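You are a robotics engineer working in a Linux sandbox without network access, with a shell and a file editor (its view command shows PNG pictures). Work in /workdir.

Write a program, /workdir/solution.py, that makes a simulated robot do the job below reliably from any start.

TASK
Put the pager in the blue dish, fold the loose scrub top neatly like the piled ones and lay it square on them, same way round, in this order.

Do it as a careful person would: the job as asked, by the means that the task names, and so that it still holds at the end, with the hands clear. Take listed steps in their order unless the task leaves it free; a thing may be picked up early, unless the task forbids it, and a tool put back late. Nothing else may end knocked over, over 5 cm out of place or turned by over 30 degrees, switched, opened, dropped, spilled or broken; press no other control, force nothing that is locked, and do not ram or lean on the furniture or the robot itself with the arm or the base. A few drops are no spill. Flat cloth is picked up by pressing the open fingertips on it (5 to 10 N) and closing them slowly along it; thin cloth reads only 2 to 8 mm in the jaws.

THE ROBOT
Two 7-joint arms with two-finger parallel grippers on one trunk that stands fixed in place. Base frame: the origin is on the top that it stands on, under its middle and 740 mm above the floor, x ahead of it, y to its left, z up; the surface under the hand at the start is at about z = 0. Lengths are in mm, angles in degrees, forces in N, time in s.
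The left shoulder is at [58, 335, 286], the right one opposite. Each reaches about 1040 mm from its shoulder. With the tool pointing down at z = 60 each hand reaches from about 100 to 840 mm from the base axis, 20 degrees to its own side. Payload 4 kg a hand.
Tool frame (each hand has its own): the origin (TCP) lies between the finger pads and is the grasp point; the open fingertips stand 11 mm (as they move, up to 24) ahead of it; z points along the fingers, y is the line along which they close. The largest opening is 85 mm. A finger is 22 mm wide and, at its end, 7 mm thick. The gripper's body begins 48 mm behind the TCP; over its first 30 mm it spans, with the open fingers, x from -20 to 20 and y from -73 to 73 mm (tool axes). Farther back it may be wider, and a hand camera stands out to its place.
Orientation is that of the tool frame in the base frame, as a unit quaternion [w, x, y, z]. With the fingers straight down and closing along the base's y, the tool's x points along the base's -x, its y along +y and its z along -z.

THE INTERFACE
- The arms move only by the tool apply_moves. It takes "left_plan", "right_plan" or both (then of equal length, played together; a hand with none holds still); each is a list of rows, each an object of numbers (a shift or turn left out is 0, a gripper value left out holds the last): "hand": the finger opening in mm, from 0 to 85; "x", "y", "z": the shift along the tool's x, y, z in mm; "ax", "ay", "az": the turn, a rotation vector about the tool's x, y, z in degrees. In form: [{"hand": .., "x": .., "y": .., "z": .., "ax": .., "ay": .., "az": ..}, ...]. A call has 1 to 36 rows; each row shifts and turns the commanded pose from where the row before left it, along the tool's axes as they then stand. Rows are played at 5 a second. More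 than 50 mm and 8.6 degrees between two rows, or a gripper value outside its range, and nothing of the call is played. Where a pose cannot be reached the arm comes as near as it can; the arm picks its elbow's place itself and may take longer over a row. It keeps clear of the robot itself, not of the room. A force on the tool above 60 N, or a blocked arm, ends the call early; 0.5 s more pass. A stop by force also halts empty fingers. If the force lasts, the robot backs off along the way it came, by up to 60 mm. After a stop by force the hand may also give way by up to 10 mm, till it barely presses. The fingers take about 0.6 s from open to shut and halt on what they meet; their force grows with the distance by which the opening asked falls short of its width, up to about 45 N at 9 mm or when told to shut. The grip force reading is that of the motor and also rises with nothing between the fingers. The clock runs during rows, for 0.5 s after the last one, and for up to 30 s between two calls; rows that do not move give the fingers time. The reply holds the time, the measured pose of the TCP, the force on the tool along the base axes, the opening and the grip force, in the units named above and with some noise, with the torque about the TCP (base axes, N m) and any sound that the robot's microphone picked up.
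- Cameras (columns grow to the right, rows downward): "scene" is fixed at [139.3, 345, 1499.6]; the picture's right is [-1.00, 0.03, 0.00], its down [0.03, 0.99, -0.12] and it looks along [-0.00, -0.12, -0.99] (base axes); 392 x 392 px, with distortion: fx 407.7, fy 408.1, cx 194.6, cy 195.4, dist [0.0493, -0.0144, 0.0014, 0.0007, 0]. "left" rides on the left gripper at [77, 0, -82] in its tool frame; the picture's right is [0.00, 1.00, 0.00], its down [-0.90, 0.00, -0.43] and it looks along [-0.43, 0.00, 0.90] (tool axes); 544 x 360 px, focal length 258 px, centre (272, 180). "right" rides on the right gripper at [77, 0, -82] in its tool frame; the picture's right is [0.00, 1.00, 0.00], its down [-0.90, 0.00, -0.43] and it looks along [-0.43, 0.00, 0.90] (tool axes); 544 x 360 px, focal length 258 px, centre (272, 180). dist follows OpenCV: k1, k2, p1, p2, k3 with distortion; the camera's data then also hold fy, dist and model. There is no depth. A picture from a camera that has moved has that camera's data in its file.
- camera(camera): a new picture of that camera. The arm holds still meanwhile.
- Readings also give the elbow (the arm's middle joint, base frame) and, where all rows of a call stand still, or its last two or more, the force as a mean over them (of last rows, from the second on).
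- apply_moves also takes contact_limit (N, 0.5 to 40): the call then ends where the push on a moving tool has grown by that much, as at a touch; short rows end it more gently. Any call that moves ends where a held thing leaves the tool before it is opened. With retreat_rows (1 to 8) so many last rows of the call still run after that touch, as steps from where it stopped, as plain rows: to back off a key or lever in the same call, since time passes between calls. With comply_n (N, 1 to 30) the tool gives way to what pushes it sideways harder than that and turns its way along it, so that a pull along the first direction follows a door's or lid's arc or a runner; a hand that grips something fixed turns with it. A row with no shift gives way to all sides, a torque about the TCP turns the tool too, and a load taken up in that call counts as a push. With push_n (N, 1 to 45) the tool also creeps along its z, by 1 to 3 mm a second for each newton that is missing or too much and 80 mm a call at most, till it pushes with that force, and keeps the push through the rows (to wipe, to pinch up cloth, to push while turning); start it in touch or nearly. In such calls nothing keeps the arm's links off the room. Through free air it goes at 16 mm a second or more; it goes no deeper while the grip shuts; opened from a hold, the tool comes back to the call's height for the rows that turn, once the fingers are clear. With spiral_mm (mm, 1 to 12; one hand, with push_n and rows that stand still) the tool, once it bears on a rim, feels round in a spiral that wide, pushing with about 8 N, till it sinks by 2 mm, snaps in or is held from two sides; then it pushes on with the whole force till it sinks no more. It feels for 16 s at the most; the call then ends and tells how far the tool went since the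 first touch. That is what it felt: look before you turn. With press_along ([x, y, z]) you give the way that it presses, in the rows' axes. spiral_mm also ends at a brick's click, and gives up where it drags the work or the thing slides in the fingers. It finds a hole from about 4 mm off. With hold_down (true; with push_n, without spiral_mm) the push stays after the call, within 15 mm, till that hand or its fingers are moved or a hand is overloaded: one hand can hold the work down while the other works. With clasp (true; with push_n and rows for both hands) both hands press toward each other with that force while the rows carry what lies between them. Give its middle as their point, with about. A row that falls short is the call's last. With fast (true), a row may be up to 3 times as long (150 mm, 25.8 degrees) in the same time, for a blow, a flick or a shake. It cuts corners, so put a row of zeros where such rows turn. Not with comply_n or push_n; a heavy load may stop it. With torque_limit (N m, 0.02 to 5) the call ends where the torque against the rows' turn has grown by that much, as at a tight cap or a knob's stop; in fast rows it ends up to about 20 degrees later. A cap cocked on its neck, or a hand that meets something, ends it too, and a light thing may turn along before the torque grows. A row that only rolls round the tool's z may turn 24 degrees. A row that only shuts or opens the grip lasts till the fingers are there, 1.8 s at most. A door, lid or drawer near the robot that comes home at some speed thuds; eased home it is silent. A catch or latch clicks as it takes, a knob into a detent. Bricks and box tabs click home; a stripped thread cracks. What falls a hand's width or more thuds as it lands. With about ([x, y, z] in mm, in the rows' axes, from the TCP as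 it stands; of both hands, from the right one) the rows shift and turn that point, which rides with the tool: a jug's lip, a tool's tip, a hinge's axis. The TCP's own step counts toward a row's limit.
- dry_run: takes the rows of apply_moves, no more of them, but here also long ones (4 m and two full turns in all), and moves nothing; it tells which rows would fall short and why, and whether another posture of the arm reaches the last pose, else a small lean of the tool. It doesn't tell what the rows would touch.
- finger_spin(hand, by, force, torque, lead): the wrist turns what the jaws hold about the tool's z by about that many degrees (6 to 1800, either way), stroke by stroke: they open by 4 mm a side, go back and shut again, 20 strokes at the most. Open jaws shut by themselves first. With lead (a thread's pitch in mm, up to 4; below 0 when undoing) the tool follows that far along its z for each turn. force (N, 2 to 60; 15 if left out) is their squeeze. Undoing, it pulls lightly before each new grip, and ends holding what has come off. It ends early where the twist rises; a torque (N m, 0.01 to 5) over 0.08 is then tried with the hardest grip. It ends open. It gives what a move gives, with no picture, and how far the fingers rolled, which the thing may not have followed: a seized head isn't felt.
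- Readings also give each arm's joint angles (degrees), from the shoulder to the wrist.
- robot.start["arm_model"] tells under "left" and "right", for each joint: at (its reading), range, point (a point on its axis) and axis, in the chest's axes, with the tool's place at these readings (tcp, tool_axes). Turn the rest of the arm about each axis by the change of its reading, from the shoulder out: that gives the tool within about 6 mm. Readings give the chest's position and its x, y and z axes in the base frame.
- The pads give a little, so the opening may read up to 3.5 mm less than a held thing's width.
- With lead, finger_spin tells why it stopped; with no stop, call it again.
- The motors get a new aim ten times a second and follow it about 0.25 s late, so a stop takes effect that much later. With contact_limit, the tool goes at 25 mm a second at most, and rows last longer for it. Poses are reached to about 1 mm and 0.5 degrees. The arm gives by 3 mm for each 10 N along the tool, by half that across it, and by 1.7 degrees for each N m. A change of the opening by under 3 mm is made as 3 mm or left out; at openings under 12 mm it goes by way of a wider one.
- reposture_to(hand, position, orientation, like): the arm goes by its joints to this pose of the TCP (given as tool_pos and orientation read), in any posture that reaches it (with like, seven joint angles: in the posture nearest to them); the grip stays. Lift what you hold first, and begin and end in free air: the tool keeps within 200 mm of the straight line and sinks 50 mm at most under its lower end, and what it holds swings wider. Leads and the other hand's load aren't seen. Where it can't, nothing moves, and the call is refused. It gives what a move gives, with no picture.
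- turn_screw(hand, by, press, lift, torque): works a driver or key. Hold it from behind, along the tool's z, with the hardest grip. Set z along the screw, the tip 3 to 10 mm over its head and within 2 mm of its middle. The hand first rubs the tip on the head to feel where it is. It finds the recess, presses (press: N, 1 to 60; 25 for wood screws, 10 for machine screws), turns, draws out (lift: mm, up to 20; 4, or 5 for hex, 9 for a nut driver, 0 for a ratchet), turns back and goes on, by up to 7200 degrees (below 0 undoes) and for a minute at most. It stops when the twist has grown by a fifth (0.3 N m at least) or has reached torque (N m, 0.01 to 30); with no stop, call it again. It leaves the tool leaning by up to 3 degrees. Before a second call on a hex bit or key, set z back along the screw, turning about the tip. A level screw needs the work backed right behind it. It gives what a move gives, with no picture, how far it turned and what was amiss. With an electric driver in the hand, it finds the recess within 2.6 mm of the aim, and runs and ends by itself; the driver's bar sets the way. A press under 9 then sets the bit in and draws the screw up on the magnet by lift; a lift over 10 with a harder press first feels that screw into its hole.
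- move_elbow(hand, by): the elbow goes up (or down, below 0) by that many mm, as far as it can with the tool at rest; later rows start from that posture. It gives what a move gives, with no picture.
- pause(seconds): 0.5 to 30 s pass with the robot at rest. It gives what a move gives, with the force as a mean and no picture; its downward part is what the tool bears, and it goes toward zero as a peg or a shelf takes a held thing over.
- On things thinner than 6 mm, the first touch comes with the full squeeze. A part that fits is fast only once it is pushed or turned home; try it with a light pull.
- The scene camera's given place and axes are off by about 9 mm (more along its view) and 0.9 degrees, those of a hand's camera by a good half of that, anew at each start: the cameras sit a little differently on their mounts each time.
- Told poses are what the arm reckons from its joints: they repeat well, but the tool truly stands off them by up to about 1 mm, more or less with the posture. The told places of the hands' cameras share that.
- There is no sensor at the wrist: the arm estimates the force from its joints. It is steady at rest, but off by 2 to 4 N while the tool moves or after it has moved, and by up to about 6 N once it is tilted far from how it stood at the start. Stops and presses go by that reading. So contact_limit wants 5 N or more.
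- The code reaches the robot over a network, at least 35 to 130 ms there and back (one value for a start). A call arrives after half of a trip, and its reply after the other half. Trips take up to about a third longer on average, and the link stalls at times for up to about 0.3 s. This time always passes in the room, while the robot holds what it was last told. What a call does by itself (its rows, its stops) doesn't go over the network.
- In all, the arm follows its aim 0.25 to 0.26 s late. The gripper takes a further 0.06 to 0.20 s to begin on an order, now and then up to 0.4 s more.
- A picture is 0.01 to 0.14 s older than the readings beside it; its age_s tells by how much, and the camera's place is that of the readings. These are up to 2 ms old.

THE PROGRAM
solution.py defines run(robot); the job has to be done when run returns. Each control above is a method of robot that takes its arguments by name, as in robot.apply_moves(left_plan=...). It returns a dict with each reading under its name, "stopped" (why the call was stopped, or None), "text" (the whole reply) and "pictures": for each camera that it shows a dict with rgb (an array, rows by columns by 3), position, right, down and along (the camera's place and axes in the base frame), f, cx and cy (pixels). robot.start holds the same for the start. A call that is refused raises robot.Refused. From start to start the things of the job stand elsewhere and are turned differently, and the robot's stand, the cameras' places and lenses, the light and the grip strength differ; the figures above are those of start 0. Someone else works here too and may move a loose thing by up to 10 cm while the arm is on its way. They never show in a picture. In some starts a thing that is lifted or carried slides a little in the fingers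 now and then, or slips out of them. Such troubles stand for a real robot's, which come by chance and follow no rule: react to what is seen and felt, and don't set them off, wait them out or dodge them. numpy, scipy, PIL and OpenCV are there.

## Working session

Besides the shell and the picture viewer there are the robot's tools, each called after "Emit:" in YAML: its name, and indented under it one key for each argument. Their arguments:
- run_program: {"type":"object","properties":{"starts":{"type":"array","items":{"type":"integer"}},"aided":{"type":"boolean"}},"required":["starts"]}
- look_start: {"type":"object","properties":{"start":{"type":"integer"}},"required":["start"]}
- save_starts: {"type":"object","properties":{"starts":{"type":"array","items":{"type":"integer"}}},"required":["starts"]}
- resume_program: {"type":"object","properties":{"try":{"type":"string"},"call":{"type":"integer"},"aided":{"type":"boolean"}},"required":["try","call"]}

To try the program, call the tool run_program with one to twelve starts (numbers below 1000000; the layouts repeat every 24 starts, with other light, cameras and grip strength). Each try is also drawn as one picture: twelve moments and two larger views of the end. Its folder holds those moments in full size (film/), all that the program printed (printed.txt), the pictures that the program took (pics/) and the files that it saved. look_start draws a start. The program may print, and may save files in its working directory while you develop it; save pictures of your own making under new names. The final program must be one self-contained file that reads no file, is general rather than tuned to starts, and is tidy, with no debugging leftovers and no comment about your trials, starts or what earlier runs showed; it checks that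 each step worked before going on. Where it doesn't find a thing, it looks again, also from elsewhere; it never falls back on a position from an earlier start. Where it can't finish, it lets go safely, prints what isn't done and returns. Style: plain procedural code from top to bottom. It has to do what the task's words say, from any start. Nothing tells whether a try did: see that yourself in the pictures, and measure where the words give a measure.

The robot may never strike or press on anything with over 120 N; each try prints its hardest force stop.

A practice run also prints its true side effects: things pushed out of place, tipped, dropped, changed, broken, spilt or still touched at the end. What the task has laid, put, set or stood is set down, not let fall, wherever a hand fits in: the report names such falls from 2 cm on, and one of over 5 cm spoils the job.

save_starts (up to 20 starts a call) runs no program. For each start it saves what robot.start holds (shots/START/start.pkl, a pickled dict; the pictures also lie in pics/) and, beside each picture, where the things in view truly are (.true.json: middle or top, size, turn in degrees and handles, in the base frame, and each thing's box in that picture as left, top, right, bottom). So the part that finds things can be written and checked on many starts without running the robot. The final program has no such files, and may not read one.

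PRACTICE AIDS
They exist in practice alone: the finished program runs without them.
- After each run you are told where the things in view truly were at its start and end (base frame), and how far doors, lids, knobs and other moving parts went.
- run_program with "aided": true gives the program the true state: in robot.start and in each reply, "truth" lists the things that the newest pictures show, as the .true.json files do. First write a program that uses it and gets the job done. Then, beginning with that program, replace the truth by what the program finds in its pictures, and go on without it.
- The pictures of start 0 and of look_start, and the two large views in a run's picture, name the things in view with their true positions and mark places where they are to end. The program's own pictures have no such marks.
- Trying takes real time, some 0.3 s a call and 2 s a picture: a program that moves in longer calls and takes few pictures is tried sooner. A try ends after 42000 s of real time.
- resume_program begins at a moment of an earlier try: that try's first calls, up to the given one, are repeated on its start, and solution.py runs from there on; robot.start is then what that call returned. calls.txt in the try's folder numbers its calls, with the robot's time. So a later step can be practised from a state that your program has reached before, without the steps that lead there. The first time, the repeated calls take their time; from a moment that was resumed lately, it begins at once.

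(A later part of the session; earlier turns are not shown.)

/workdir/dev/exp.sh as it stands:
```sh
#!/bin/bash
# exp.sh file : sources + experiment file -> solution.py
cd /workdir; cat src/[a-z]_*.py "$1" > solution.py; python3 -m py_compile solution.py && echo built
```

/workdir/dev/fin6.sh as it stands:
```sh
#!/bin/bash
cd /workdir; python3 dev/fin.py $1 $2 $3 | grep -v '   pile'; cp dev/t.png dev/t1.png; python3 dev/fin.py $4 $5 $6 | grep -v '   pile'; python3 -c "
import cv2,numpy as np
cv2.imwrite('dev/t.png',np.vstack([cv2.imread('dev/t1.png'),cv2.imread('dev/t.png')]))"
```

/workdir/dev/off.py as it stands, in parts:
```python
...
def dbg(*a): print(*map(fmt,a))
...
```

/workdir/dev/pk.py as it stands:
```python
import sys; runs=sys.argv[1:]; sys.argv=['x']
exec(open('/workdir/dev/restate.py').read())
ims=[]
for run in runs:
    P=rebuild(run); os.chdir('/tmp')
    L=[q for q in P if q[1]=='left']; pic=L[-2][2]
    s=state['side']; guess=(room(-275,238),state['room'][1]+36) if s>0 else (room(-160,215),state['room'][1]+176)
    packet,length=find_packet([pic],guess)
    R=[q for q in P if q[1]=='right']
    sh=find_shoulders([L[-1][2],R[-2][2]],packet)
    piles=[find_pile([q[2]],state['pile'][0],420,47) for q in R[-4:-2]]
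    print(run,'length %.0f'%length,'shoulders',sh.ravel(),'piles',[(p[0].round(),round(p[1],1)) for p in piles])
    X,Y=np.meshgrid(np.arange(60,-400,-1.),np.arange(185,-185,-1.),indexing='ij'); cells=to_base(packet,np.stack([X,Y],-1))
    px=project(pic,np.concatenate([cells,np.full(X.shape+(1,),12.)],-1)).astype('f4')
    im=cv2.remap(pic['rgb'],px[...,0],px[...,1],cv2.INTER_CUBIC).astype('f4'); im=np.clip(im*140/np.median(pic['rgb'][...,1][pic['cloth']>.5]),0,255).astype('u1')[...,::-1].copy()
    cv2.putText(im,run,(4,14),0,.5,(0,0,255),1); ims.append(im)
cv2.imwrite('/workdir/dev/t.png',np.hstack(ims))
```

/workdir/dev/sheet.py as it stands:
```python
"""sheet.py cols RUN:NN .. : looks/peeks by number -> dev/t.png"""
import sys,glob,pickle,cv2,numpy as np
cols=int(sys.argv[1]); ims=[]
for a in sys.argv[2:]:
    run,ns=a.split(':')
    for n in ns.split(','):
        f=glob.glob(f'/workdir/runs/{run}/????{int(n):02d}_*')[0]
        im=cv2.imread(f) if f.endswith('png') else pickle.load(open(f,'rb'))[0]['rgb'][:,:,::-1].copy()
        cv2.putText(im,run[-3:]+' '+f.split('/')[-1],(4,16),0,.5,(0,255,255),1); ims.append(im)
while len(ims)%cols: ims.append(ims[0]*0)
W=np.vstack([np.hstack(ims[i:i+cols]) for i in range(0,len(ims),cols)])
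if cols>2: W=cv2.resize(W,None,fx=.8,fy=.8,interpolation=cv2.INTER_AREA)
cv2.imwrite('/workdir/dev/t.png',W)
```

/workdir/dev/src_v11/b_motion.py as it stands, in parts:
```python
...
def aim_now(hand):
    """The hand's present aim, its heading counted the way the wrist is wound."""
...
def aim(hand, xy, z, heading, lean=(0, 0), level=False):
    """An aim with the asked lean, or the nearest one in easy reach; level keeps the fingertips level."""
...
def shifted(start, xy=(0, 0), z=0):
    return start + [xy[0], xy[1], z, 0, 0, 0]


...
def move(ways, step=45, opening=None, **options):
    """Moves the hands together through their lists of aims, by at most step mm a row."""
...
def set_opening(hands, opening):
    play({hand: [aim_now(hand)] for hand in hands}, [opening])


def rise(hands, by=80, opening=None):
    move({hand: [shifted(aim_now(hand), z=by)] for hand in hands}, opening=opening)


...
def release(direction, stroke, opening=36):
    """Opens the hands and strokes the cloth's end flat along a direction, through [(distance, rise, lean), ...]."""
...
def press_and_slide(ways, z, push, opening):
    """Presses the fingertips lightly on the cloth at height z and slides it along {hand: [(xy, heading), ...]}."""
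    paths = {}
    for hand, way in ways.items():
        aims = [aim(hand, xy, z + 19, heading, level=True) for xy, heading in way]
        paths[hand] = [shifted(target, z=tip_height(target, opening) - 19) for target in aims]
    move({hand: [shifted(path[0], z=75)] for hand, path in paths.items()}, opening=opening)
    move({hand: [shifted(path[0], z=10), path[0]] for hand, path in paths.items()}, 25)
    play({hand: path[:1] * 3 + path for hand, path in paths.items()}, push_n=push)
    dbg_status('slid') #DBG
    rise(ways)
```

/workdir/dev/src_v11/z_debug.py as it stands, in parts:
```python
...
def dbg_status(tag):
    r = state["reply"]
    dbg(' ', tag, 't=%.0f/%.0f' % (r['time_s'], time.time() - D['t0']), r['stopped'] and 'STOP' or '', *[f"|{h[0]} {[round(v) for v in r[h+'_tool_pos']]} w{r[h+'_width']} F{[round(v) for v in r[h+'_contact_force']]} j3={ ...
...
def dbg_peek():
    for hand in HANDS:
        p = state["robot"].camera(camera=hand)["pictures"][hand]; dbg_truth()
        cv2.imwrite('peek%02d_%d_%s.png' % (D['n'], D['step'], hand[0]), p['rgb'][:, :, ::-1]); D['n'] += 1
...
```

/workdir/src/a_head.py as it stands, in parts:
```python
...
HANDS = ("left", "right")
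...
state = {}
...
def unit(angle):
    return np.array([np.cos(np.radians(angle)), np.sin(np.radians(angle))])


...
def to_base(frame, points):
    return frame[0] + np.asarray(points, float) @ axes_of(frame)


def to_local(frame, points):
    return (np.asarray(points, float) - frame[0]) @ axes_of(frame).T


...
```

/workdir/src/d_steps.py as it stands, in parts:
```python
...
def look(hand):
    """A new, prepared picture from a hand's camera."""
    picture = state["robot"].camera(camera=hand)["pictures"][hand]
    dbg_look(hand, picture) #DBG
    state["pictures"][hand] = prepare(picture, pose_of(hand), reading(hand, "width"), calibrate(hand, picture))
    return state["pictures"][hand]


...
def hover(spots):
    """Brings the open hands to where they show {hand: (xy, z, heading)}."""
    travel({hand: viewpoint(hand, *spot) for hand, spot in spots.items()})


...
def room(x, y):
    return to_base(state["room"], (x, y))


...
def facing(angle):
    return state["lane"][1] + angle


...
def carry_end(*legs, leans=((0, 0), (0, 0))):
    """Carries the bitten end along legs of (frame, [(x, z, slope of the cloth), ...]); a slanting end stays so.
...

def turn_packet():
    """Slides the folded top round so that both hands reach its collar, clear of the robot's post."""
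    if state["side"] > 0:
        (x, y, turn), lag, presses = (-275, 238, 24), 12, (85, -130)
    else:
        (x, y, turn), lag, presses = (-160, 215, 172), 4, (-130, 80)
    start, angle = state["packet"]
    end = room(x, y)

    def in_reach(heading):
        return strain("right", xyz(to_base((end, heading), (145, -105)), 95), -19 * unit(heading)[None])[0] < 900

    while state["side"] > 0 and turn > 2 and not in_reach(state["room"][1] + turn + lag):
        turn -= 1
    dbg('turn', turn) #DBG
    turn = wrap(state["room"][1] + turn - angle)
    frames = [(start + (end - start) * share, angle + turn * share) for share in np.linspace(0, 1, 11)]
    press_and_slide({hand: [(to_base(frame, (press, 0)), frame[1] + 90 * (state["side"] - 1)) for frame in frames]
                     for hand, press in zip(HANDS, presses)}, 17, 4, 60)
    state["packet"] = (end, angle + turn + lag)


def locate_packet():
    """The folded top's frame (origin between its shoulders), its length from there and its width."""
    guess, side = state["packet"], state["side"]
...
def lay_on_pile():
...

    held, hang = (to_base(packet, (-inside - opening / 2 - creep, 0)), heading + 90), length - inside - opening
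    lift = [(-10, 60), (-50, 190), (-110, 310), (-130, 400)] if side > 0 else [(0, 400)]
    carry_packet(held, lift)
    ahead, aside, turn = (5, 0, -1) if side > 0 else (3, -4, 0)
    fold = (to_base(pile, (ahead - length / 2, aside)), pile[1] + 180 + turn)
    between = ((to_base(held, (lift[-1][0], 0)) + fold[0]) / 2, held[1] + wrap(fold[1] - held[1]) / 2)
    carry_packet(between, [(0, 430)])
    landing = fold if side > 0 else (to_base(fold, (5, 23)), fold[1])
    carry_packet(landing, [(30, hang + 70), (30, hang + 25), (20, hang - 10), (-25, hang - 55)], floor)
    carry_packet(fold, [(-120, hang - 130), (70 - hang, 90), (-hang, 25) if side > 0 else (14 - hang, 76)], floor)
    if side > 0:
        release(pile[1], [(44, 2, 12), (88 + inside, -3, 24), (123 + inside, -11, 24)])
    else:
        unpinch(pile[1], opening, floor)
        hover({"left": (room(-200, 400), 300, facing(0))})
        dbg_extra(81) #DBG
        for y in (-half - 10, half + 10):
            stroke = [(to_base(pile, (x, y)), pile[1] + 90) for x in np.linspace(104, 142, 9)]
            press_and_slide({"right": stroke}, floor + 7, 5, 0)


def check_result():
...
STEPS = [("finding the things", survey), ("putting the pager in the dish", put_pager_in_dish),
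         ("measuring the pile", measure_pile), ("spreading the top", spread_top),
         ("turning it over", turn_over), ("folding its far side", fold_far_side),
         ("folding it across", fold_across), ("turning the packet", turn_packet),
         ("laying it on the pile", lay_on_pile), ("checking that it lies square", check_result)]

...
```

```bash
cd /workdir; sed -i 's/(to_base(fold, (5, 23)), fold\[1\])/(to_base(fold, (5, 27)), fold[1])/' src/d_steps.py; grep -n "release(pile" dev/src_v{6,7,8,9}/d_steps.py; python3 dev/restate.py 122_start361 | tail -1
cat > dev/x_361.py <<'EOF'
RESUME = ('122_start361', 8)
STOP = 8
def x_rel(pile):
    release(pile[1], [(44, 2, 12), (110, -3, 24), (145, -11, 24)])
def x_step():
    pile = state["pile"] = (np.array([379., -333.]), 183.3)
    dbg_status('resumed'); dbg([to_local(pile, aim_now(h)[:2]) for h in HANDS])
    x_rel(pile)
    hover({"left": (room(-250, 150), 300, facing(0)), "right": (to_base(pile, (-10, -10)), 330, pile[1] - 180)})
    look("right")
STEPS[8] = ("x", x_step)
EOF
dev/exp.sh dev/x_361.py
```

```text
dev/src_v6/d_steps.py:553:        release(pile[1], [(44, 0, 12), (88 + inside, -4, 24), (123 + inside, -12, 24)])
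dev/src_v7/d_steps.py:569:        release(pile[1], [(44, 2, 12), (77 + inside, -2, 24), (96 + inside, -8, 24)])
dev/src_v8/d_steps.py:569:        release(pile[1], [(44, 1, 12), (81 + inside, -3, 24), (103 + inside, -9, 24)])
dev/src_v9/d_steps.py:569:        release(pile[1], [(44, 2, 12), (88 + inside, -3, 24), (123 + inside, -11, 24)])
122_start361 (array([ 164., -120.]), 0.0) 1 (array([ 379.3, -330.4]), np.float64(183.39691087051685))
built
```

Emit:
resume_program:
  try: "122_start361"
  call: 101
  aided: true

```text
start 361: the program ran to its end; ended at 247 s after 5 calls; force stops 0; side effects: none; picture: runs/123_start361/film.png
truly, at the start (base frame, mm): pager middle [182.0, -93.0, 10.0], turned 125.0 degrees; dish top [234.0, 628.0, 4.0], turned 78.0 degrees; teal scrub top middle [327.0, 241.0, 7.0], its own corners (two of the hem, then the upper outer ends) [[579.0, 374.0, 2.0], [370.0, -76.0, 2.0], [387.0, -66.0, 5.0], [279.0, 303.0, 9.0]], the middle of its top edge [513.0, 298.0, 6.0], 49% lying open; blue dish middle [234.0, 628.0, 13.0], turned 78.0 degrees
truly, at the end (base frame, mm): pager middle [232.0, 630.0, 14.0], turned -102.0 degrees; dish top [234.0, 628.0, 4.0], turned 78.0 degrees; teal scrub top middle [395.0, -342.0, 71.0], its own corners (two of the hem, then the upper outer ends) [[248.0, -410.0, 77.0], [267.0, -255.0, 67.0], [369.0, -376.0, 74.0], [303.0, -425.0, 68.0]], the middle of its top edge [234.0, -316.0, 80.0], 28% lying open; folded teal scrub top middle [379.0, -333.0, 49.0], turned 93.0 degrees; folded teal scrub top middle [369.0, -333.0, 29.0], turned 94.0 degrees; folded teal scrub top middle [364.0, -336.0, 9.0], turned 91.0 degrees; long red sample tube middle [497.0, -545.0,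 59.0], turned 90.0 degrees; short yellow sample tube middle [497.0, -583.0, 46.0], turned 90.0 degrees; short yellow sample tube middle [497.0, -621.0, 46.0], turned 90.0 degrees
The pager is in the dish and the folded top lies on the pile.
```

```bash
cd /workdir; cat runs/123_start361/log.txt | cut -c1-200; python3 dev/sheet.py 1 123_start361:0
```

```text
== 8 x calls 0 t=239/1822
  resumed t=239/1822  |l [296, -234, 107] w8.9 F[2, -1, -1] j3=-25 |r [305, -430, 108] w8.1 F[2, 1, 0] j3=52
([  77.4 -103.7] [79.5 92.8])
   TRUE H- (248 -410 77) H+ (267 -255 67) T+ (369 -376 74) T- (303 -425 68) neck (234 -316 80) top 99
  mount right [ 1.   1.5 -2.5 -0.4]
```

View /workdir/dev/t.png

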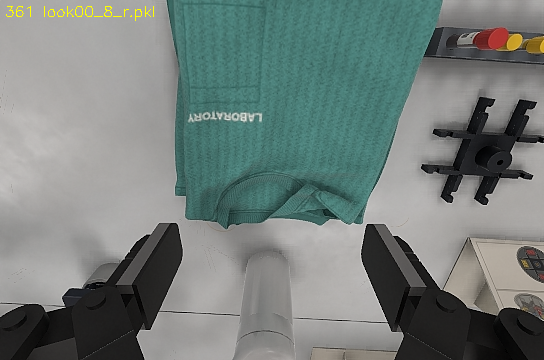

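```bash
cd /workdir; sed -i 's/(to_base(pile, (-10, -10)), 330/(to_base(pile, (-70, -10)), 330/' dev/x_361.py
cp dev/x_361.py dev/x_361b.py; cat >> dev/x_361b.py <<'EOF'
def x_rel(pile):
    set_opening(HANDS, 36); dbg_peek()
    way, starts = unit(pile[1]), {hand: aim_now(hand) for hand in HANDS}
    for d, z, lean in [(44, 2, 12), (77, -0.5, 18), (110, -3, 24), (145, -11, 24)]:
        move({hand: [aim(hand, now[:2] + d * way, now[2] + z, now[3], now[4:] + lean * way)] for hand, now in starts.items()}, 15)
        dbg_status('stroke'); dbg_peek()
    rise(HANDS, 85)
EOF
dev/exp.sh dev/x_361b.py
```

```text
built
```

Emit:
resume_program:
  try: "122_start361"
  call: 101
  aided: true

```text
start 361: the program ran to its end; ended at 250 s after 18 calls; force stops 0; side effects: none; picture: runs/124_start361/film.png
truly, at the start (base frame, mm): pager middle [182.0, -93.0, 10.0], turned 125.0 degrees; dish top [234.0, 628.0, 4.0], turned 78.0 degrees; teal scrub top middle [327.0, 241.0, 7.0], its own corners (two of the hem, then the upper outer ends) [[579.0, 374.0, 2.0], [370.0, -76.0, 2.0], [387.0, -66.0, 5.0], [279.0, 303.0, 9.0]], the middle of its top edge [513.0, 298.0, 6.0], 49% lying open; blue dish middle [234.0, 628.0, 13.0], turned 78.0 degrees
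truly, at the end (base frame, mm): pager middle [232.0, 630.0, 14.0], turned -102.0 degrees; dish top [234.0, 628.0, 4.0], turned 78.0 degrees; teal scrub top middle [395.0, -342.0, 71.0], its own corners (two of the hem, then the upper outer ends) [[248.0, -410.0, 77.0], [267.0, -255.0, 67.0], [369.0, -376.0, 74.0], [303.0, -425.0, 68.0]], the middle of its top edge [223.0, -321.0, 72.0], 28% lying open; folded teal scrub top middle [379.0, -333.0, 49.0], turned 93.0 degrees; folded teal scrub top middle [369.0, -333.0, 29.0], turned 94.0 degrees; folded teal scrub top middle [364.0, -336.0, 9.0], turned 91.0 degrees; long red sample tube middle [497.0, -545.0, 59.0], turned 90.0 degrees; short yellow sample tube middle [497.0, -583.0, 46.0], turned 90.0 degrees; short yellow sample tube middle [497.0, -621.0, 46.0], turned 90.0 degrees; long red sample tube middle [497.0, -659.0, 59.0], turned 90.0 degrees
The pager is in the dish and the folded top lies on the pile.
```

```bash
cd /workdir; cat runs/124_start361/log.txt | cut -c1-200 | grep -v TRUE; python3 dev/sheet.py 3 124_start361:1,3,5,7,9,10,0,2,4,6,8
```

```text
== 8 x calls 0 t=239/69
  resumed t=239/69  |l [296, -234, 107] w8.9 F[2, -1, -1] j3=-25 |r [305, -430, 108] w8.1 F[2, 1, 0] j3=52
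([  77.4 -103.7] [79.5 92.8])
  stroke t=241/119  |l [255, -236, 108] w35.9 F[-1, 1, 0] j3=-31 |r [265, -432, 109] w36.5 F[2, 0, 0] j3=58
  stroke t=242/144  |l [225, -237, 105] w35.9 F[0, 1, 1] j3=-34 |r [234, -434, 106] w36.5 F[2, 0, 0] j3=58
  stroke t=243/170  |l [193, -238, 100] w35.9 F[0, 1, 0] j3=-36 |r [202, -436, 104] w35.9 F[1, 0, -1] j3=58
  stroke t=245/188  |l [159, -241, 94] w35.9 F[0, 2, 0] j3=-36 |r [168, -438, 94] w35.9 F[2, 2, 0] j3=58
  mount right [ 1.1  1.4 -2.6 -0.4]
```

View /workdir/dev/t.png

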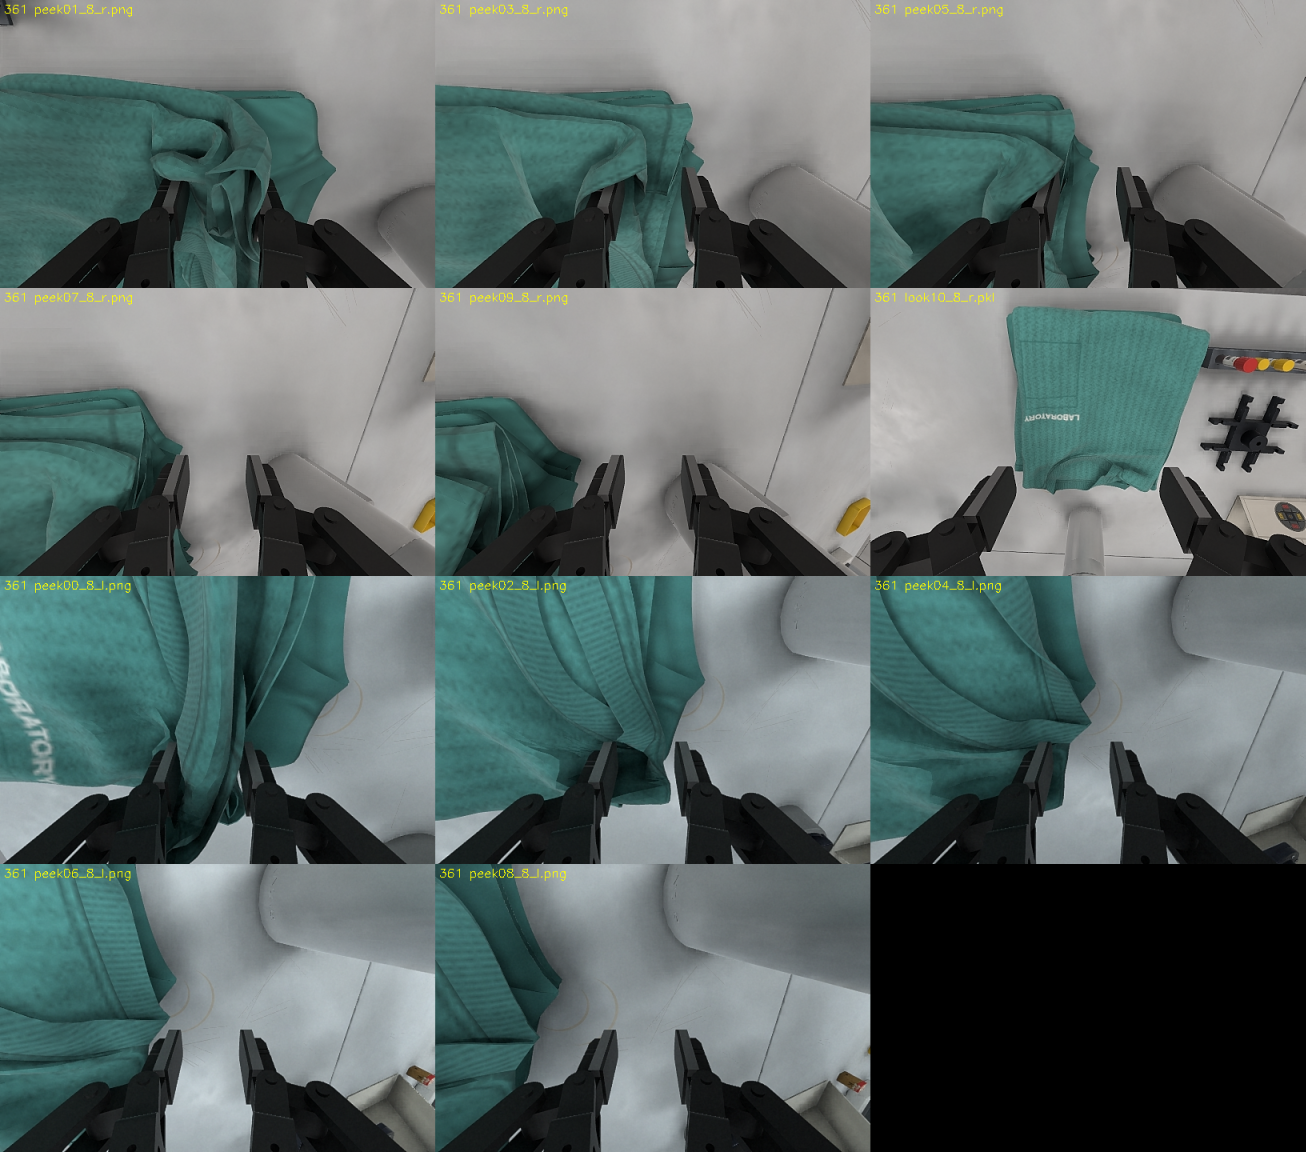

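```bash
cd /workdir; python3 - <<'EOF'
p='src/b_motion.py'; s=open(p).read()
s=s.replace("""    dbg_status('slid') #DBG
    rise(ways)
""","""    dbg_status('slid') #DBG
""")
open(p,'w').write(s)
p='src/d_steps.py'; s=open(p).read()
s=s.replace("""                     for hand, press in zip(HANDS, presses)}, 17, 4, 60)
    state["packet"] = (end, angle + turn + lag)
""","""                     for hand, press in zip(HANDS, presses)}, 17, 4, 60)
    state["packet"] = (end, angle + turn + lag)
    if state["side"] > 0:
        skim_hem()
    rise(HANDS)
""")
s=s.replace('''def turn_packet():''','''def skim_hem():
    """Skims the left fingertips on over the packet's hem, which tips it over if it stands up."""
    left, way = aim_now("left"), unit(state["packet"][1])
    move({"left": [aim("left", left[:2] + d * way, 41, left[3], -20 * way) for d in (3, 55)],
          "right": [shifted(aim_now("right"), z=z) for z in (30, 40)]}, 15)


def turn_packet():''')
s=s.replace("""            press_and_slide({"right": stroke}, floor + 7, 5, 0)
""","""            press_and_slide({"right": stroke}, floor + 7, 5, 0)
            rise(["right"])
""")
s=s.replace('"checking that it lies square"','"leaving it square there"')
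open(p,'w').write(s)
EOF
cp dev/x_349f.py dev/x_349k.py; cat >> dev/x_349k.py <<'EOF'
def x_lay(chest):
    carry_end((chest, [(-105, 190, 45), (-36, 90, 25), (2, 40, 10), (32, 20, 0)]), leans=[(-40, 0), (-26, 14)])
    release(chest[1], [(0, -3, 0), (15, -5, 14), (55, -5, 14), (57, 15, 14)])
STOP = 7
EOF
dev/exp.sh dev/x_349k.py
```

```text
built
```

Emit:
resume_program:
  try: "110_start349"
  call: 67
  aided: true

```text
start 349: the program ran to its end; ended at 188 s after 16 calls; force stops 0; side effects: none; picture: runs/125_start349/film.png
truly, at the start (base frame, mm): pager middle [205.0, -91.0, 10.0], turned 65.0 degrees; dish top [360.0, 613.0, 4.0], turned 66.0 degrees; teal scrub top middle [327.0, 241.0, 7.0], its own corners (two of the hem, then the upper outer ends) [[579.0, 374.0, 2.0], [370.0, -76.0, 2.0], [387.0, -66.0, 5.0], [279.0, 303.0, 9.0]], the middle of its top edge [513.0, 298.0, 6.0], 49% lying open; blue dish middle [360.0, 613.0, 13.0], turned 66.0 degrees; folded teal scrub top middle [367.0, -321.0, 49.0], turned 87.0 degrees; folded teal scrub top middle [357.0, -313.0, 29.0], turned 88.0 degrees; folded teal scrub top middle [351.0, -316.0, 9.0], turned 86.0 degrees
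truly, at the end (base frame, mm): pager middle [361.0, 612.0, 14.0], turned -114.0 degrees; dish top [361.0, 613.0, 4.0], turned 66.0 degrees; teal scrub top middle [342.0, 72.0, 11.0], its own corners (two of the hem, then the upper outer ends) [[491.0, 52.0, 11.0], [433.0, 186.0, 7.0], [427.0, 65.0, 5.0], [478.0, 20.0, 10.0]], the middle of its top edge [493.0, 173.0, 2.0], 30% lying open; folded teal scrub top middle [367.0, -321.0, 49.0], turned 87.0 degrees; folded teal scrub top middle [357.0, -313.0, 29.0], turned 88.0 degrees; folded teal scrub top middle [351.0, -316.0, 9.0], turned 86.0 degrees
The pager is in the dish and the folded top lies on the pile.
```

```bash
cd /workdir; cat runs/125_start349/log.txt | cut -c1-200 | tail -14; ls runs/125_start349 | grep look; python3 dev/sheet.py 2 125_start349:2,3
```

```text
   TRUE H- (368 -10 277) H+ (254 7 283) T+ (346 163 5) T- (408 183 18) neck (286 275 2) top 288
  outline cloth moved [-7.  9.] 0.8 share 0.59
mid-arc [289.2 271.6] ([-110.   140.5] [-110.  -149.5]) axis 89.66 90.63
  carried t=163/51  |l [422, 204, 38] w3.1 F[-4, -1, 1] j3=-52 |r [167, 203, 41] w3.6 F[3, 0, 0] j3=21
packet ([293.7 107.6] 90.63) to [331.3  74.1]
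   TRUE H- (378 241 13) H+ (233 240 15) T+ (341 189 5) T- (403 217 11) neck (268 291 2) top 45
  mount left [-8.5  2.7 10.8  0.2]
== 7 x calls 8 t=170/102
turn 23
  slid t=179/174  |l [411, 108, 28] w60.5 F[-2, 1, 4] j3=-34 |r [211, 24, 26] w60.5 F[2, -1, 2] j3=26
   untwist left [386. 100. 230. -55.   0.   0.] (-12.2 38.8 -77.9 99.7 39.3 74.9 -19.2)
   -> (19.7 18.4 -20.2 100.8 7.2 62.2 12.9)
   TRUE H- (491 52 11) H+ (433 186 7) T+ (427 65 5) T- (478 20 10) neck (493 173 2) top 54
  mount left [-6.8  2.3 10.6  0.6]
look00_6_l.pkl
look01_6_r.pkl
look02_6_l.pkl
look03_7_l.pkl
```

View /workdir/dev/t.png

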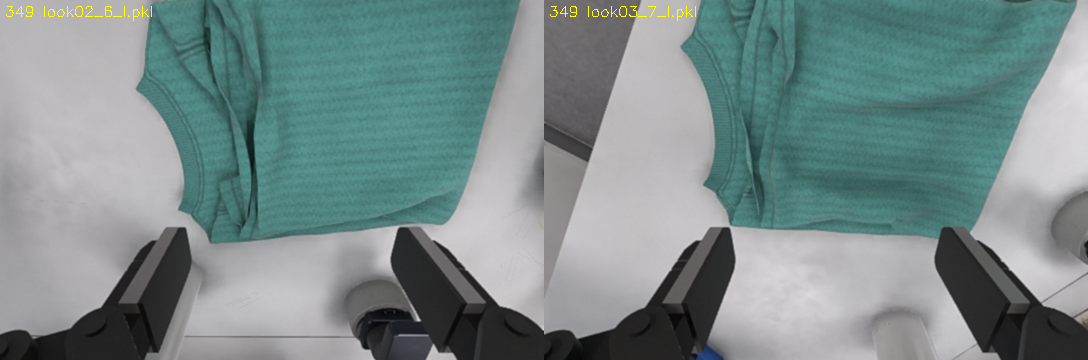

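```bash
cd /workdir; cp dev/src_v11/[a-d]_*.py src/; sed -i 's/(to_base(fold, (5, 23)), fold\[1\])/(to_base(fold, (5, 27)), fold[1])/; s/"checking that it lies square"/"leaving it square on the pile"/' src/d_steps.py; dev/build.sh; python3 dev/mock.py 2>&1 | tail -1;  python3 dev/mock.py B 15 2>&1 | tail -1; dev/build.sh final; awk 'length>120' solution.py; grep -c dbg solution.py; diff solution.py dev/final_v11.py; cp solution.py dev/final_v12.py; rm -rf dev/src_v12; cp -r src dev/src_v12
```

```text
1413 solution.py
The pager is in the dish and the folded top lies on the pile.
The pager is in the dish and the folded top lies on the pile.
1302 solution.py
0
1241c1241
<     landing = fold if side > 0 else (to_base(fold, (5, 27)), fold[1])
---
>     landing = fold if side > 0 else (to_base(fold, (5, 23)), fold[1])
1286c1286
<          ("laying it on the pile", lay_on_pile), ("leaving it square on the pile", check_result)]
---
>          ("laying it on the pile", lay_on_pile), ("checking that it lies square", check_result)]
```

Emit:
run_program:
  starts: [366,367,368,369,370,371]

```text
start 366: the program ran to its end; ended at 269 s after 105 calls; force stops 0; side effects: none; picture: runs/126_start366/film.png
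truly, at the start (base frame, mm): pager middle [127.0, -61.0, 10.0], turned 81.0 degrees; dish top [180.0, 608.0, 4.0], turned 120.0 degrees; teal scrub top middle [301.0, 279.0, 7.0], its own corners (two of the hem, then the upper outer ends) [[549.0, 418.0, 2.0], [353.0, -38.0, 2.0], [370.0, -26.0, 5.0], [251.0, 339.0, 9.0]], the middle of its top edge [485.0, 340.0, 6.0], 49% lying open; blue dish middle [180.0, 608.0, 13.0], turned 120.0 degrees
truly, at the end (base frame, mm): pager middle [179.0, 608.0, 14.0], turned -60.0 degrees; dish top [180.0, 609.0, 4.0], turned 120.0 degrees; teal scrub top middle [367.0, -336.0, 73.0], its own corners (two of the hem, then the upper outer ends) [[229.0, -422.0, 65.0], [260.0, -234.0, 73.0], [329.0, -379.0, 84.0], [275.0, -436.0, 76.0]], the middle of its top edge [189.0, -339.0, 61.0], 28% lying open; folded teal scrub top middle [358.0, -328.0, 49.0], turned 92.0 degrees; folded teal scrub top middle [349.0, -327.0, 29.0], turned 93.0 degrees; folded teal scrub top middle [343.0, -328.0, 9.0], turned 90.0 degrees
The pager is in the dish and the folded top lies on the pile.

start 367: the program ran to its end; ended at 252 s after 100 calls; force stops 0; side effects: none; picture: runs/126_start367/film.png
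truly, at the start (base frame, mm): pager middle [163.0, -39.0, 10.0], turned 100.0 degrees; dish top [388.0, 634.0, 4.0], turned 120.0 degrees; teal scrub top middle [324.0, 268.0, 7.0], its own corners (two of the hem, then the upper outer ends) [[580.0, 392.0, 2.0], [357.0, -51.0, 2.0], [374.0, -40.0, 5.0], [278.0, 331.0, 9.0]], the middle of its top edge [512.0, 319.0, 6.0], 48% lying open; blue dish middle [388.0, 634.0, 13.0], turned 120.0 degrees
truly, at the end (base frame, mm): pager middle [388.0, 633.0, 14.0], turned -60.0 degrees; dish top [389.0, 634.0, 4.0], turned 120.0 degrees; teal scrub top middle [381.0, -318.0, 71.0], its own corners (two of the hem, then the upper outer ends) [[242.0, -413.0, 64.0], [250.0, -202.0, 72.0], [320.0, -364.0, 78.0], [286.0, -409.0, 71.0]], the middle of its top edge [202.0, -315.0, 61.0], 29% lying open; folded teal scrub top middle [365.0, -314.0, 49.0], turned 94.0 degrees; folded teal scrub top middle [356.0, -315.0, 29.0], turned 95.0 degrees; folded teal scrub top middle [350.0, -318.0, 9.0], turned 92.0 degrees
The pager is in the dish and the folded top lies on the pile.

start 368: the program ran to its end; ended at 235 s after 97 calls; force stops 0; side effects: none; picture: runs/126_start368/film.png
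truly, at the start (base frame, mm): pager middle [64.0, -101.0, 10.0], turned -114.0 degrees; dish top [273.0, 624.0, 4.0], turned 103.0 degrees; teal scrub top middle [283.0, 264.0, 7.0], its own corners (two of the hem, then the upper outer ends) [[532.0, 400.0, 2.0], [331.0, -53.0, 2.0], [347.0, -42.0, 5.0], [233.0, 325.0, 9.0]], the middle of its top edge [467.0, 324.0, 6.0], 49% lying open; blue dish middle [273.0, 624.0, 13.0], turned 103.0 degrees; folded teal scrub top middle [398.0, -302.0, 49.0], turned 90.0 degrees; folded teal scrub top middle [388.0, -298.0, 29.0], turned 91.0 degrees; folded teal scrub top middle [381.0, -301.0, 9.0], turned 89.0 degrees
truly, at the end (base frame, mm): pager middle [274.0, 624.0, 14.0], turned 103.0 degrees; dish top [273.0, 624.0, 4.0], turned 103.0 degrees; teal scrub top middle [410.0, -303.0, 72.0], its own corners (two of the hem, then the upper outer ends) [[289.0, -390.0, 68.0], [306.0, -199.0, 74.0], [345.0, -347.0, 86.0], [318.0, -398.0, 79.0]], the middle of its top edge [245.0, -287.0, 60.0], 29% lying open; folded teal scrub top middle [397.0, -303.0, 49.0], turned 90.0 degrees; folded teal scrub top middle [388.0, -298.0, 29.0], turned 91.0 degrees; folded teal scrub top middle [381.0, -301.0, 9.0], turned 89.0 degrees
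The pager is in the dish and the folded top lies on the pile.

start 369: the program ran to its end; ended at 275 s after 116 calls; force stops 0; side effects: none; picture: runs/126_start369/film.png
truly, at the start (base frame, mm): pager middle [273.0, -113.0, 10.0], turned 124.0 degrees; dish top [184.0, 637.0, 4.0], turned 99.0 degrees; teal scrub top middle [342.0, 270.0, 7.0], its own corners (two of the hem, then the upper outer ends) [[595.0, 397.0, 2.0], [379.0, -48.0, 2.0], [396.0, -38.0, 5.0], [294.0, 332.0, 9.0]], the middle of its top edge [528.0, 323.0, 6.0], 48% lying open; blue dish middle [184.0, 637.0, 13.0], turned 99.0 degrees; folded teal scrub top middle [371.0, -333.0, 49.0], turned 95.0 degrees; folded teal scrub top middle [362.0, -336.0, 29.0], turned 96.0 degrees
truly, at the end (base frame, mm): pager middle [184.0, 636.0, 14.0], turned -80.0 degrees; dish top [184.0, 637.0, 4.0], turned 99.0 degrees; teal scrub top middle [388.0, -336.0, 73.0], its own corners (two of the hem, then the upper outer ends) [[253.0, -419.0, 67.0], [258.0, -247.0, 72.0], [326.0, -391.0, 82.0], [306.0, -444.0, 68.0]], the middle of its top edge [211.0, -344.0, 61.0], 28% lying open; folded teal scrub top middle [371.0, -333.0, 49.0], turned 95.0 degrees; folded teal scrub top middle [362.0, -336.0, 29.0], turned 96.0 degrees; folded teal scrub top middle [356.0, -339.0, 9.0], turned 93.0 degrees; long red sample tube middle [497.0, -545.0, 59.0], turned 90.0 degrees
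Taking the pager anew: it slipped out of the fingers.
The pager is in the dish and the folded top lies on the pile.

start 370: the program ran to its end; ended at 240 s after 97 calls; force stops 0; side effects: none; picture: runs/126_start370/film.png
truly, at the start (base frame, mm): pager middle [166.0, -141.0, 10.0], turned 131.0 degrees; dish top [308.0, 608.0, 4.0], turned 52.0 degrees; teal scrub top middle [313.0, 275.0, 7.0], its own corners (two of the hem, then the upper outer ends) [[568.0, 400.0, 2.0], [346.0, -44.0, 2.0], [363.0, -33.0, 5.0], [267.0, 338.0, 9.0]], the middle of its top edge [500.0, 326.0, 6.0], 49% lying open; blue dish middle [308.0, 608.0, 13.0], turned 52.0 degrees; folded teal scrub top middle [380.0, -315.0, 49.0], turned 84.0 degrees; folded teal scrub top middle [371.0, -303.0, 29.0], turned 85.0 degrees
truly, at the end (base frame, mm): pager middle [307.0, 608.0, 14.0], turned -127.0 degrees; dish top [308.0, 608.0, 4.0], turned 52.0 degrees; teal scrub top middle [402.0, -311.0, 71.0], its own corners (two of the hem, then the upper outer ends) [[256.0, -383.0, 70.0], [280.0, -220.0, 69.0], [370.0, -332.0, 64.0], [336.0, -395.0, 68.0]], the middle of its top edge [232.0, -290.0, 60.0], 29% lying open; folded teal scrub top middle [380.0, -315.0, 49.0], turned 84.0 degrees; folded teal scrub top middle [371.0, -303.0, 29.0], turned 85.0 degrees; folded teal scrub top middle [365.0, -306.0, 9.0], turned 82.0 degrees
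The pager is in the dish and the folded top lies on the pile.

start 371: the program ran to its end; ended at 275 s after 114 calls; force stops 0; side effects: none; picture: runs/126_start371/film.png
truly, at the start (base frame, mm): pager middle [99.0, -69.0, 10.0], turned 67.0 degrees; dish top [200.0, 590.0, 4.0], turned 89.0 degrees; teal scrub top middle [314.0, 270.0, 7.0], its own corners (two of the hem, then the upper outer ends) [[571.0, 393.0, 2.0], [345.0, -49.0, 2.0], [362.0, -39.0, 5.0], [269.0, 334.0, 9.0]], the middle of its top edge [502.0, 319.0, 6.0], 49% lying open; blue dish middle [200.0, 590.0, 13.0], turned 89.0 degrees; folded teal scrub top middle [367.0, -340.0, 49.0], turned 96.0 degrees; folded teal scrub top middle [358.0, -342.0, 29.0], turned 98.0 degrees
truly, at the end (base frame, mm): teal scrub top middle [355.0, -346.0, 73.0], its own corners (two of the hem, then the upper outer ends) [[259.0, -456.0, 74.0], [251.0, -268.0, 69.0], [296.0, -393.0, 76.0], [278.0, -441.0, 78.0]], the middle of its top edge [193.0, -343.0, 70.0], 26% lying open; folded teal scrub top middle [367.0, -340.0, 49.0], turned 96.0 degrees; folded teal scrub top middle [358.0, -342.0, 29.0], turned 98.0 degrees; folded teal scrub top middle [353.0, -348.0, 9.0], turned 95.0 degrees; long red sample tube middle [497.0, -545.0, 59.0], turned 90.0 degrees
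Taking the pager anew: it slipped out of the fingers.
The pager is in the dish and the folded top lies on the pile.
```

```bash
cd /workdir; python3 dev/pk.py 126_start3{66,67,68,69,70,71} | grep length | cut -c1-70; python3 -c "
import cv2; cv2.imwrite('dev/t3.png',cv2.resize(cv2.imread('dev/t.png'),None,fx=.8,fy=.8,interpolation=cv2.INTER_AREA))"; dev/fin6.sh 126_start366:358,-328,92 126_start367:365,-314,94 126_start368:397,-303,90 126_start369:371,-333,95 126_start370:380,-315,84 126_start371:367,-340,96
```

```text
126_start366 length 357 shoulders [   1.5  146.5    7.5 -136.5] piles 
126_start367 length 359 shoulders [  -0.5  150.5    1.5 -141.5] piles 
126_start368 length 361 shoulders [   2.5  149.5    0.5 -143.5] piles 
126_start369 length 352 shoulders [   5.5  146.5   -3.5 -134.5] piles 
126_start370 length 353 shoulders [   6.5  157.5   -4.5 -142.5] piles 
126_start371 length 358 shoulders [   0.5  142.5    0.5 -141.5] piles 
126_start366 seen-true [ 1.4 -3.4] 0.8
   end  x -176..191 y -142..158 | fold -171 left 155/143 right -137/-135 | L 367 W 300
126_start367 seen-true [ 4.4 -2.3] 0.1
   end  x -182..185 y -148..150 | fold -180 left 149/147 right -143/-145 | L 367 W 299
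126_start368 seen-true [-0.5 -1.7] 0.8
   end  x -176..182 y -149..145 | fold -175 left 142/139 right -148/-145 | L 358 W 294
126_start369 seen-true [ 2.1 -2.5] 0.5
   end  x -176..177 y -147..144 | fold -174 left 143/139 right -144/-136 | L 354 W 290
126_start370 seen-true [-2.1 -3.1] 0.7
   end  x -184..171 y -162..147 | fold -181 left 138/144 right -158/-146 | L 355 W 309
126_start371 seen-true [ 2.7 -2.6] 0.9
   end  x -170..191 y -151..148 | fold -169 left 137/139 right -137/-134 | L 362 W 299
```

View /workdir/dev/t.png

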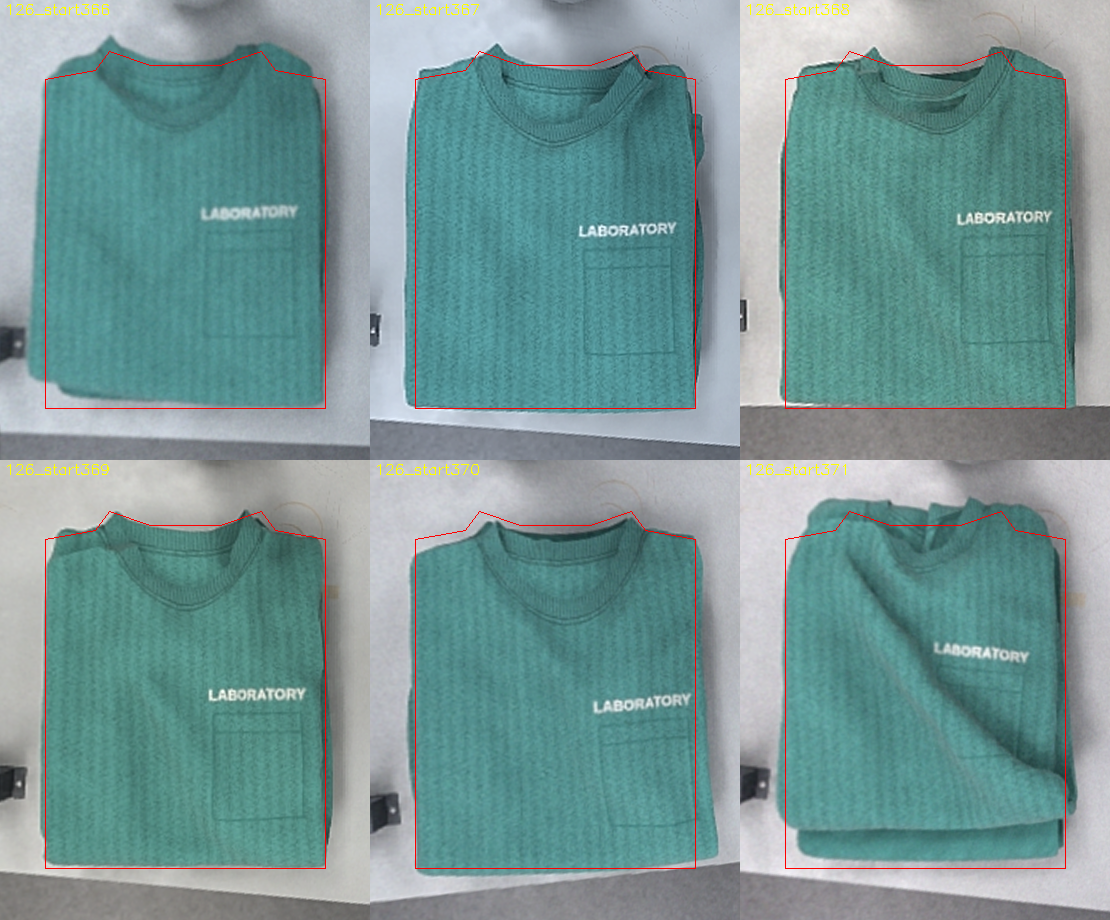

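View /workdir/dev/t3.png

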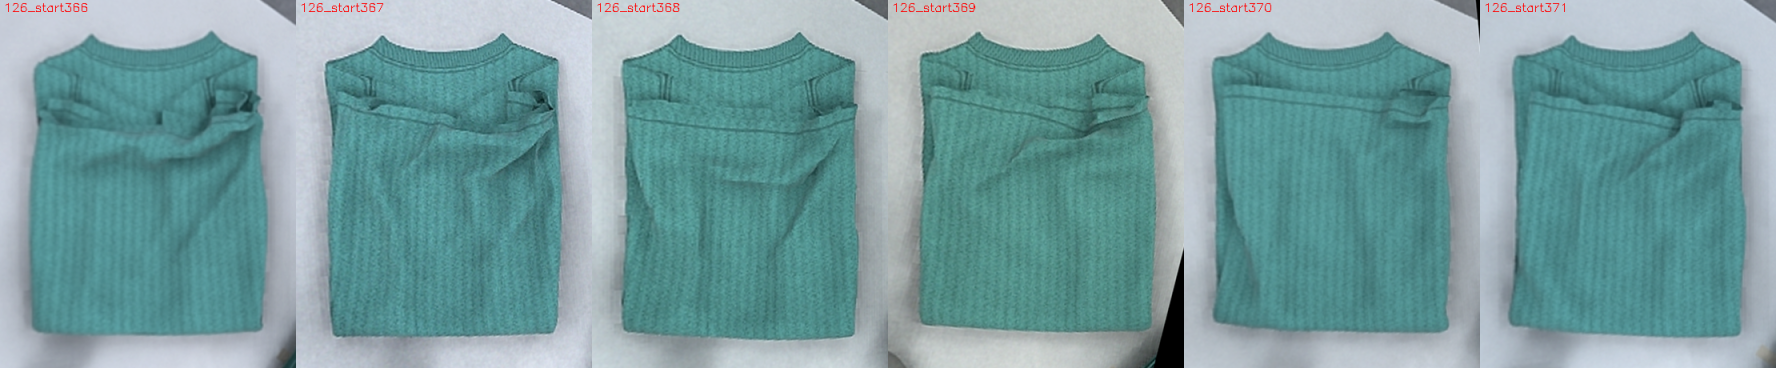

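```bash
cd /workdir; dev/fin6.sh 105_start329:379,-295,95 105_start330:350,-319,90 106_start335:393,-304,88 106_start337:379,-333,93 107_start343:365,-313,94 107_start341:382,-334,86; tail -22 runs/126_start371/calls.txt | tr '\n' ';'
```

```text
105_start329 seen-true [ 1.9 -2. ] 0.3
   end  x -188..173 y -152..140 | fold -186 left 137/139 right -148/-135 | L 361 W 292
105_start330 seen-true [-0.2  0.3] 0.3
   end  x -189..177 y -147..149 | fold -188 left 144/148 right -144/-139 | L 366 W 296
106_start335 seen-true [ 4.4 -0.4] 0.7
   end  x -180..187 y -145..152 | fold -171 left 151/142 right -139/-142 | L 367 W 297
106_start337 seen-true [0.  3.5] 0.4
   end  x -187..185 y -149..145 | fold -186 left 142/140 right -148/-136 | L 372 W 295
107_start343 seen-true [-0.7  2.4] 0.6
   end  x -181..191 y -141..158 | fold -179 left 153/143 right -137/-139 | L 372 W 298
107_start341 seen-true [ 0.5 -6.9] -0.0
   end  x -171..188 y -152..132 | fold -170 left 130/131 right -150/-144 | L 359 W 283
93 218.4 s apply_moves;94 222.4 s apply_moves;95 226.4 s reposture_to;96 226.4 s camera;97 232.1 s apply_moves;98 238.9 s reposture_to;99 239.0 s camera;100 239.1 s camera;101 244.1 s apply_moves;102 244.2 s camera;103 244.5 s camera;104 247.7 s apply_moves;105 251.6 s apply_moves;106 255.3 s apply_moves;107 257.5 s apply_moves;108 261.2 s apply_moves;109 263.6 s apply_moves;110 264.8 s apply_moves;111 267.5 s apply_moves;112 268.9 s apply_moves;113 274.4 s apply_moves;114 274.6 s camera;
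```

View /workdir/dev/t.png

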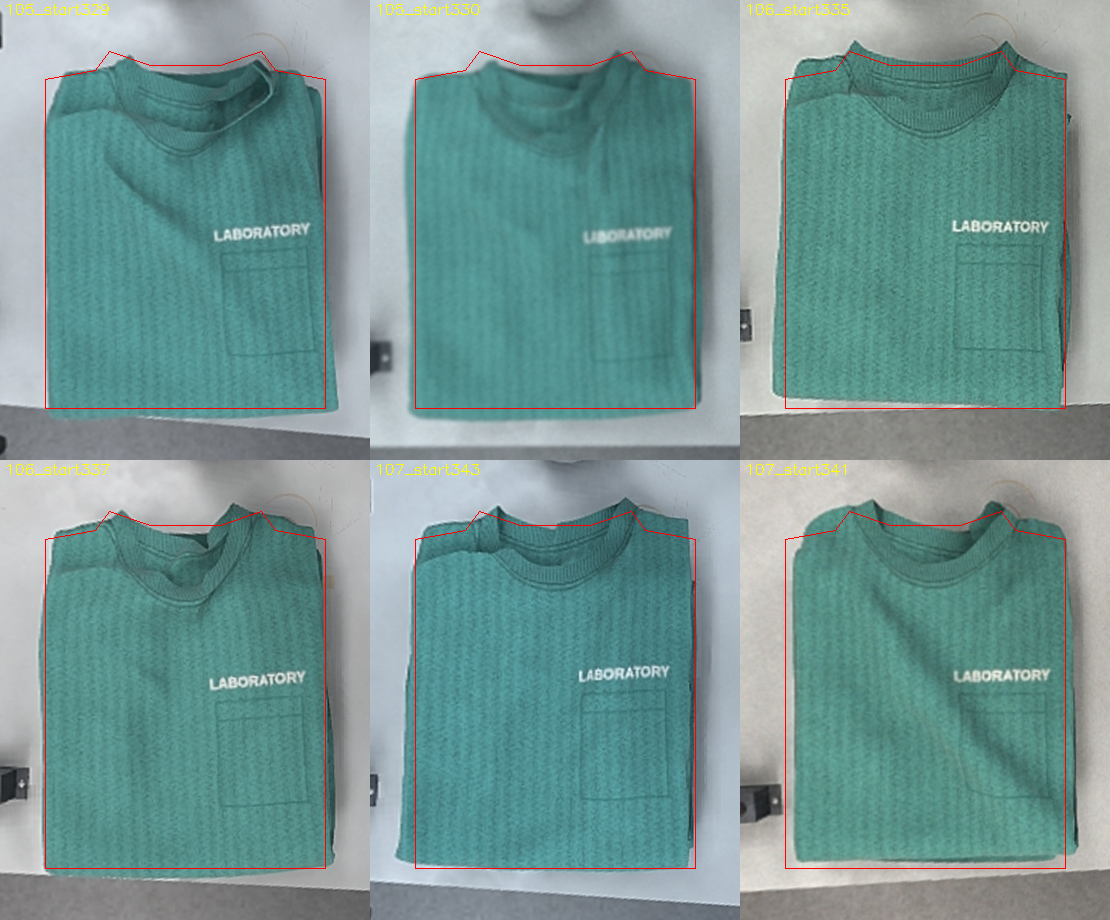

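```bash
cd /workdir
python3 - <<'EOF'
s=open('dev/x_361.py').read()
s=s.replace('(to_base(pile, (-70, -10)), 330, pile[1] - 180)','(to_base(pile, (-45, 0)), 250, pile[1] - 180)')
open('dev/x_361.py','w').write(s)
EOF
cat > dev/rel.sh <<'EOF'
#!/bin/bash
cd /workdir; cp dev/x_361.py dev/x_361c.py; printf 'def x_rel(pile):\n    %s\n' "$1" >> dev/x_361c.py; dev/exp.sh dev/x_361c.py
EOF
chmod +x dev/rel.sh; dev/rel.sh 'release(pile[1], [(44, 7, 12), (110, 8, 24), (145, 4, 24)])'
```

```text
built
```

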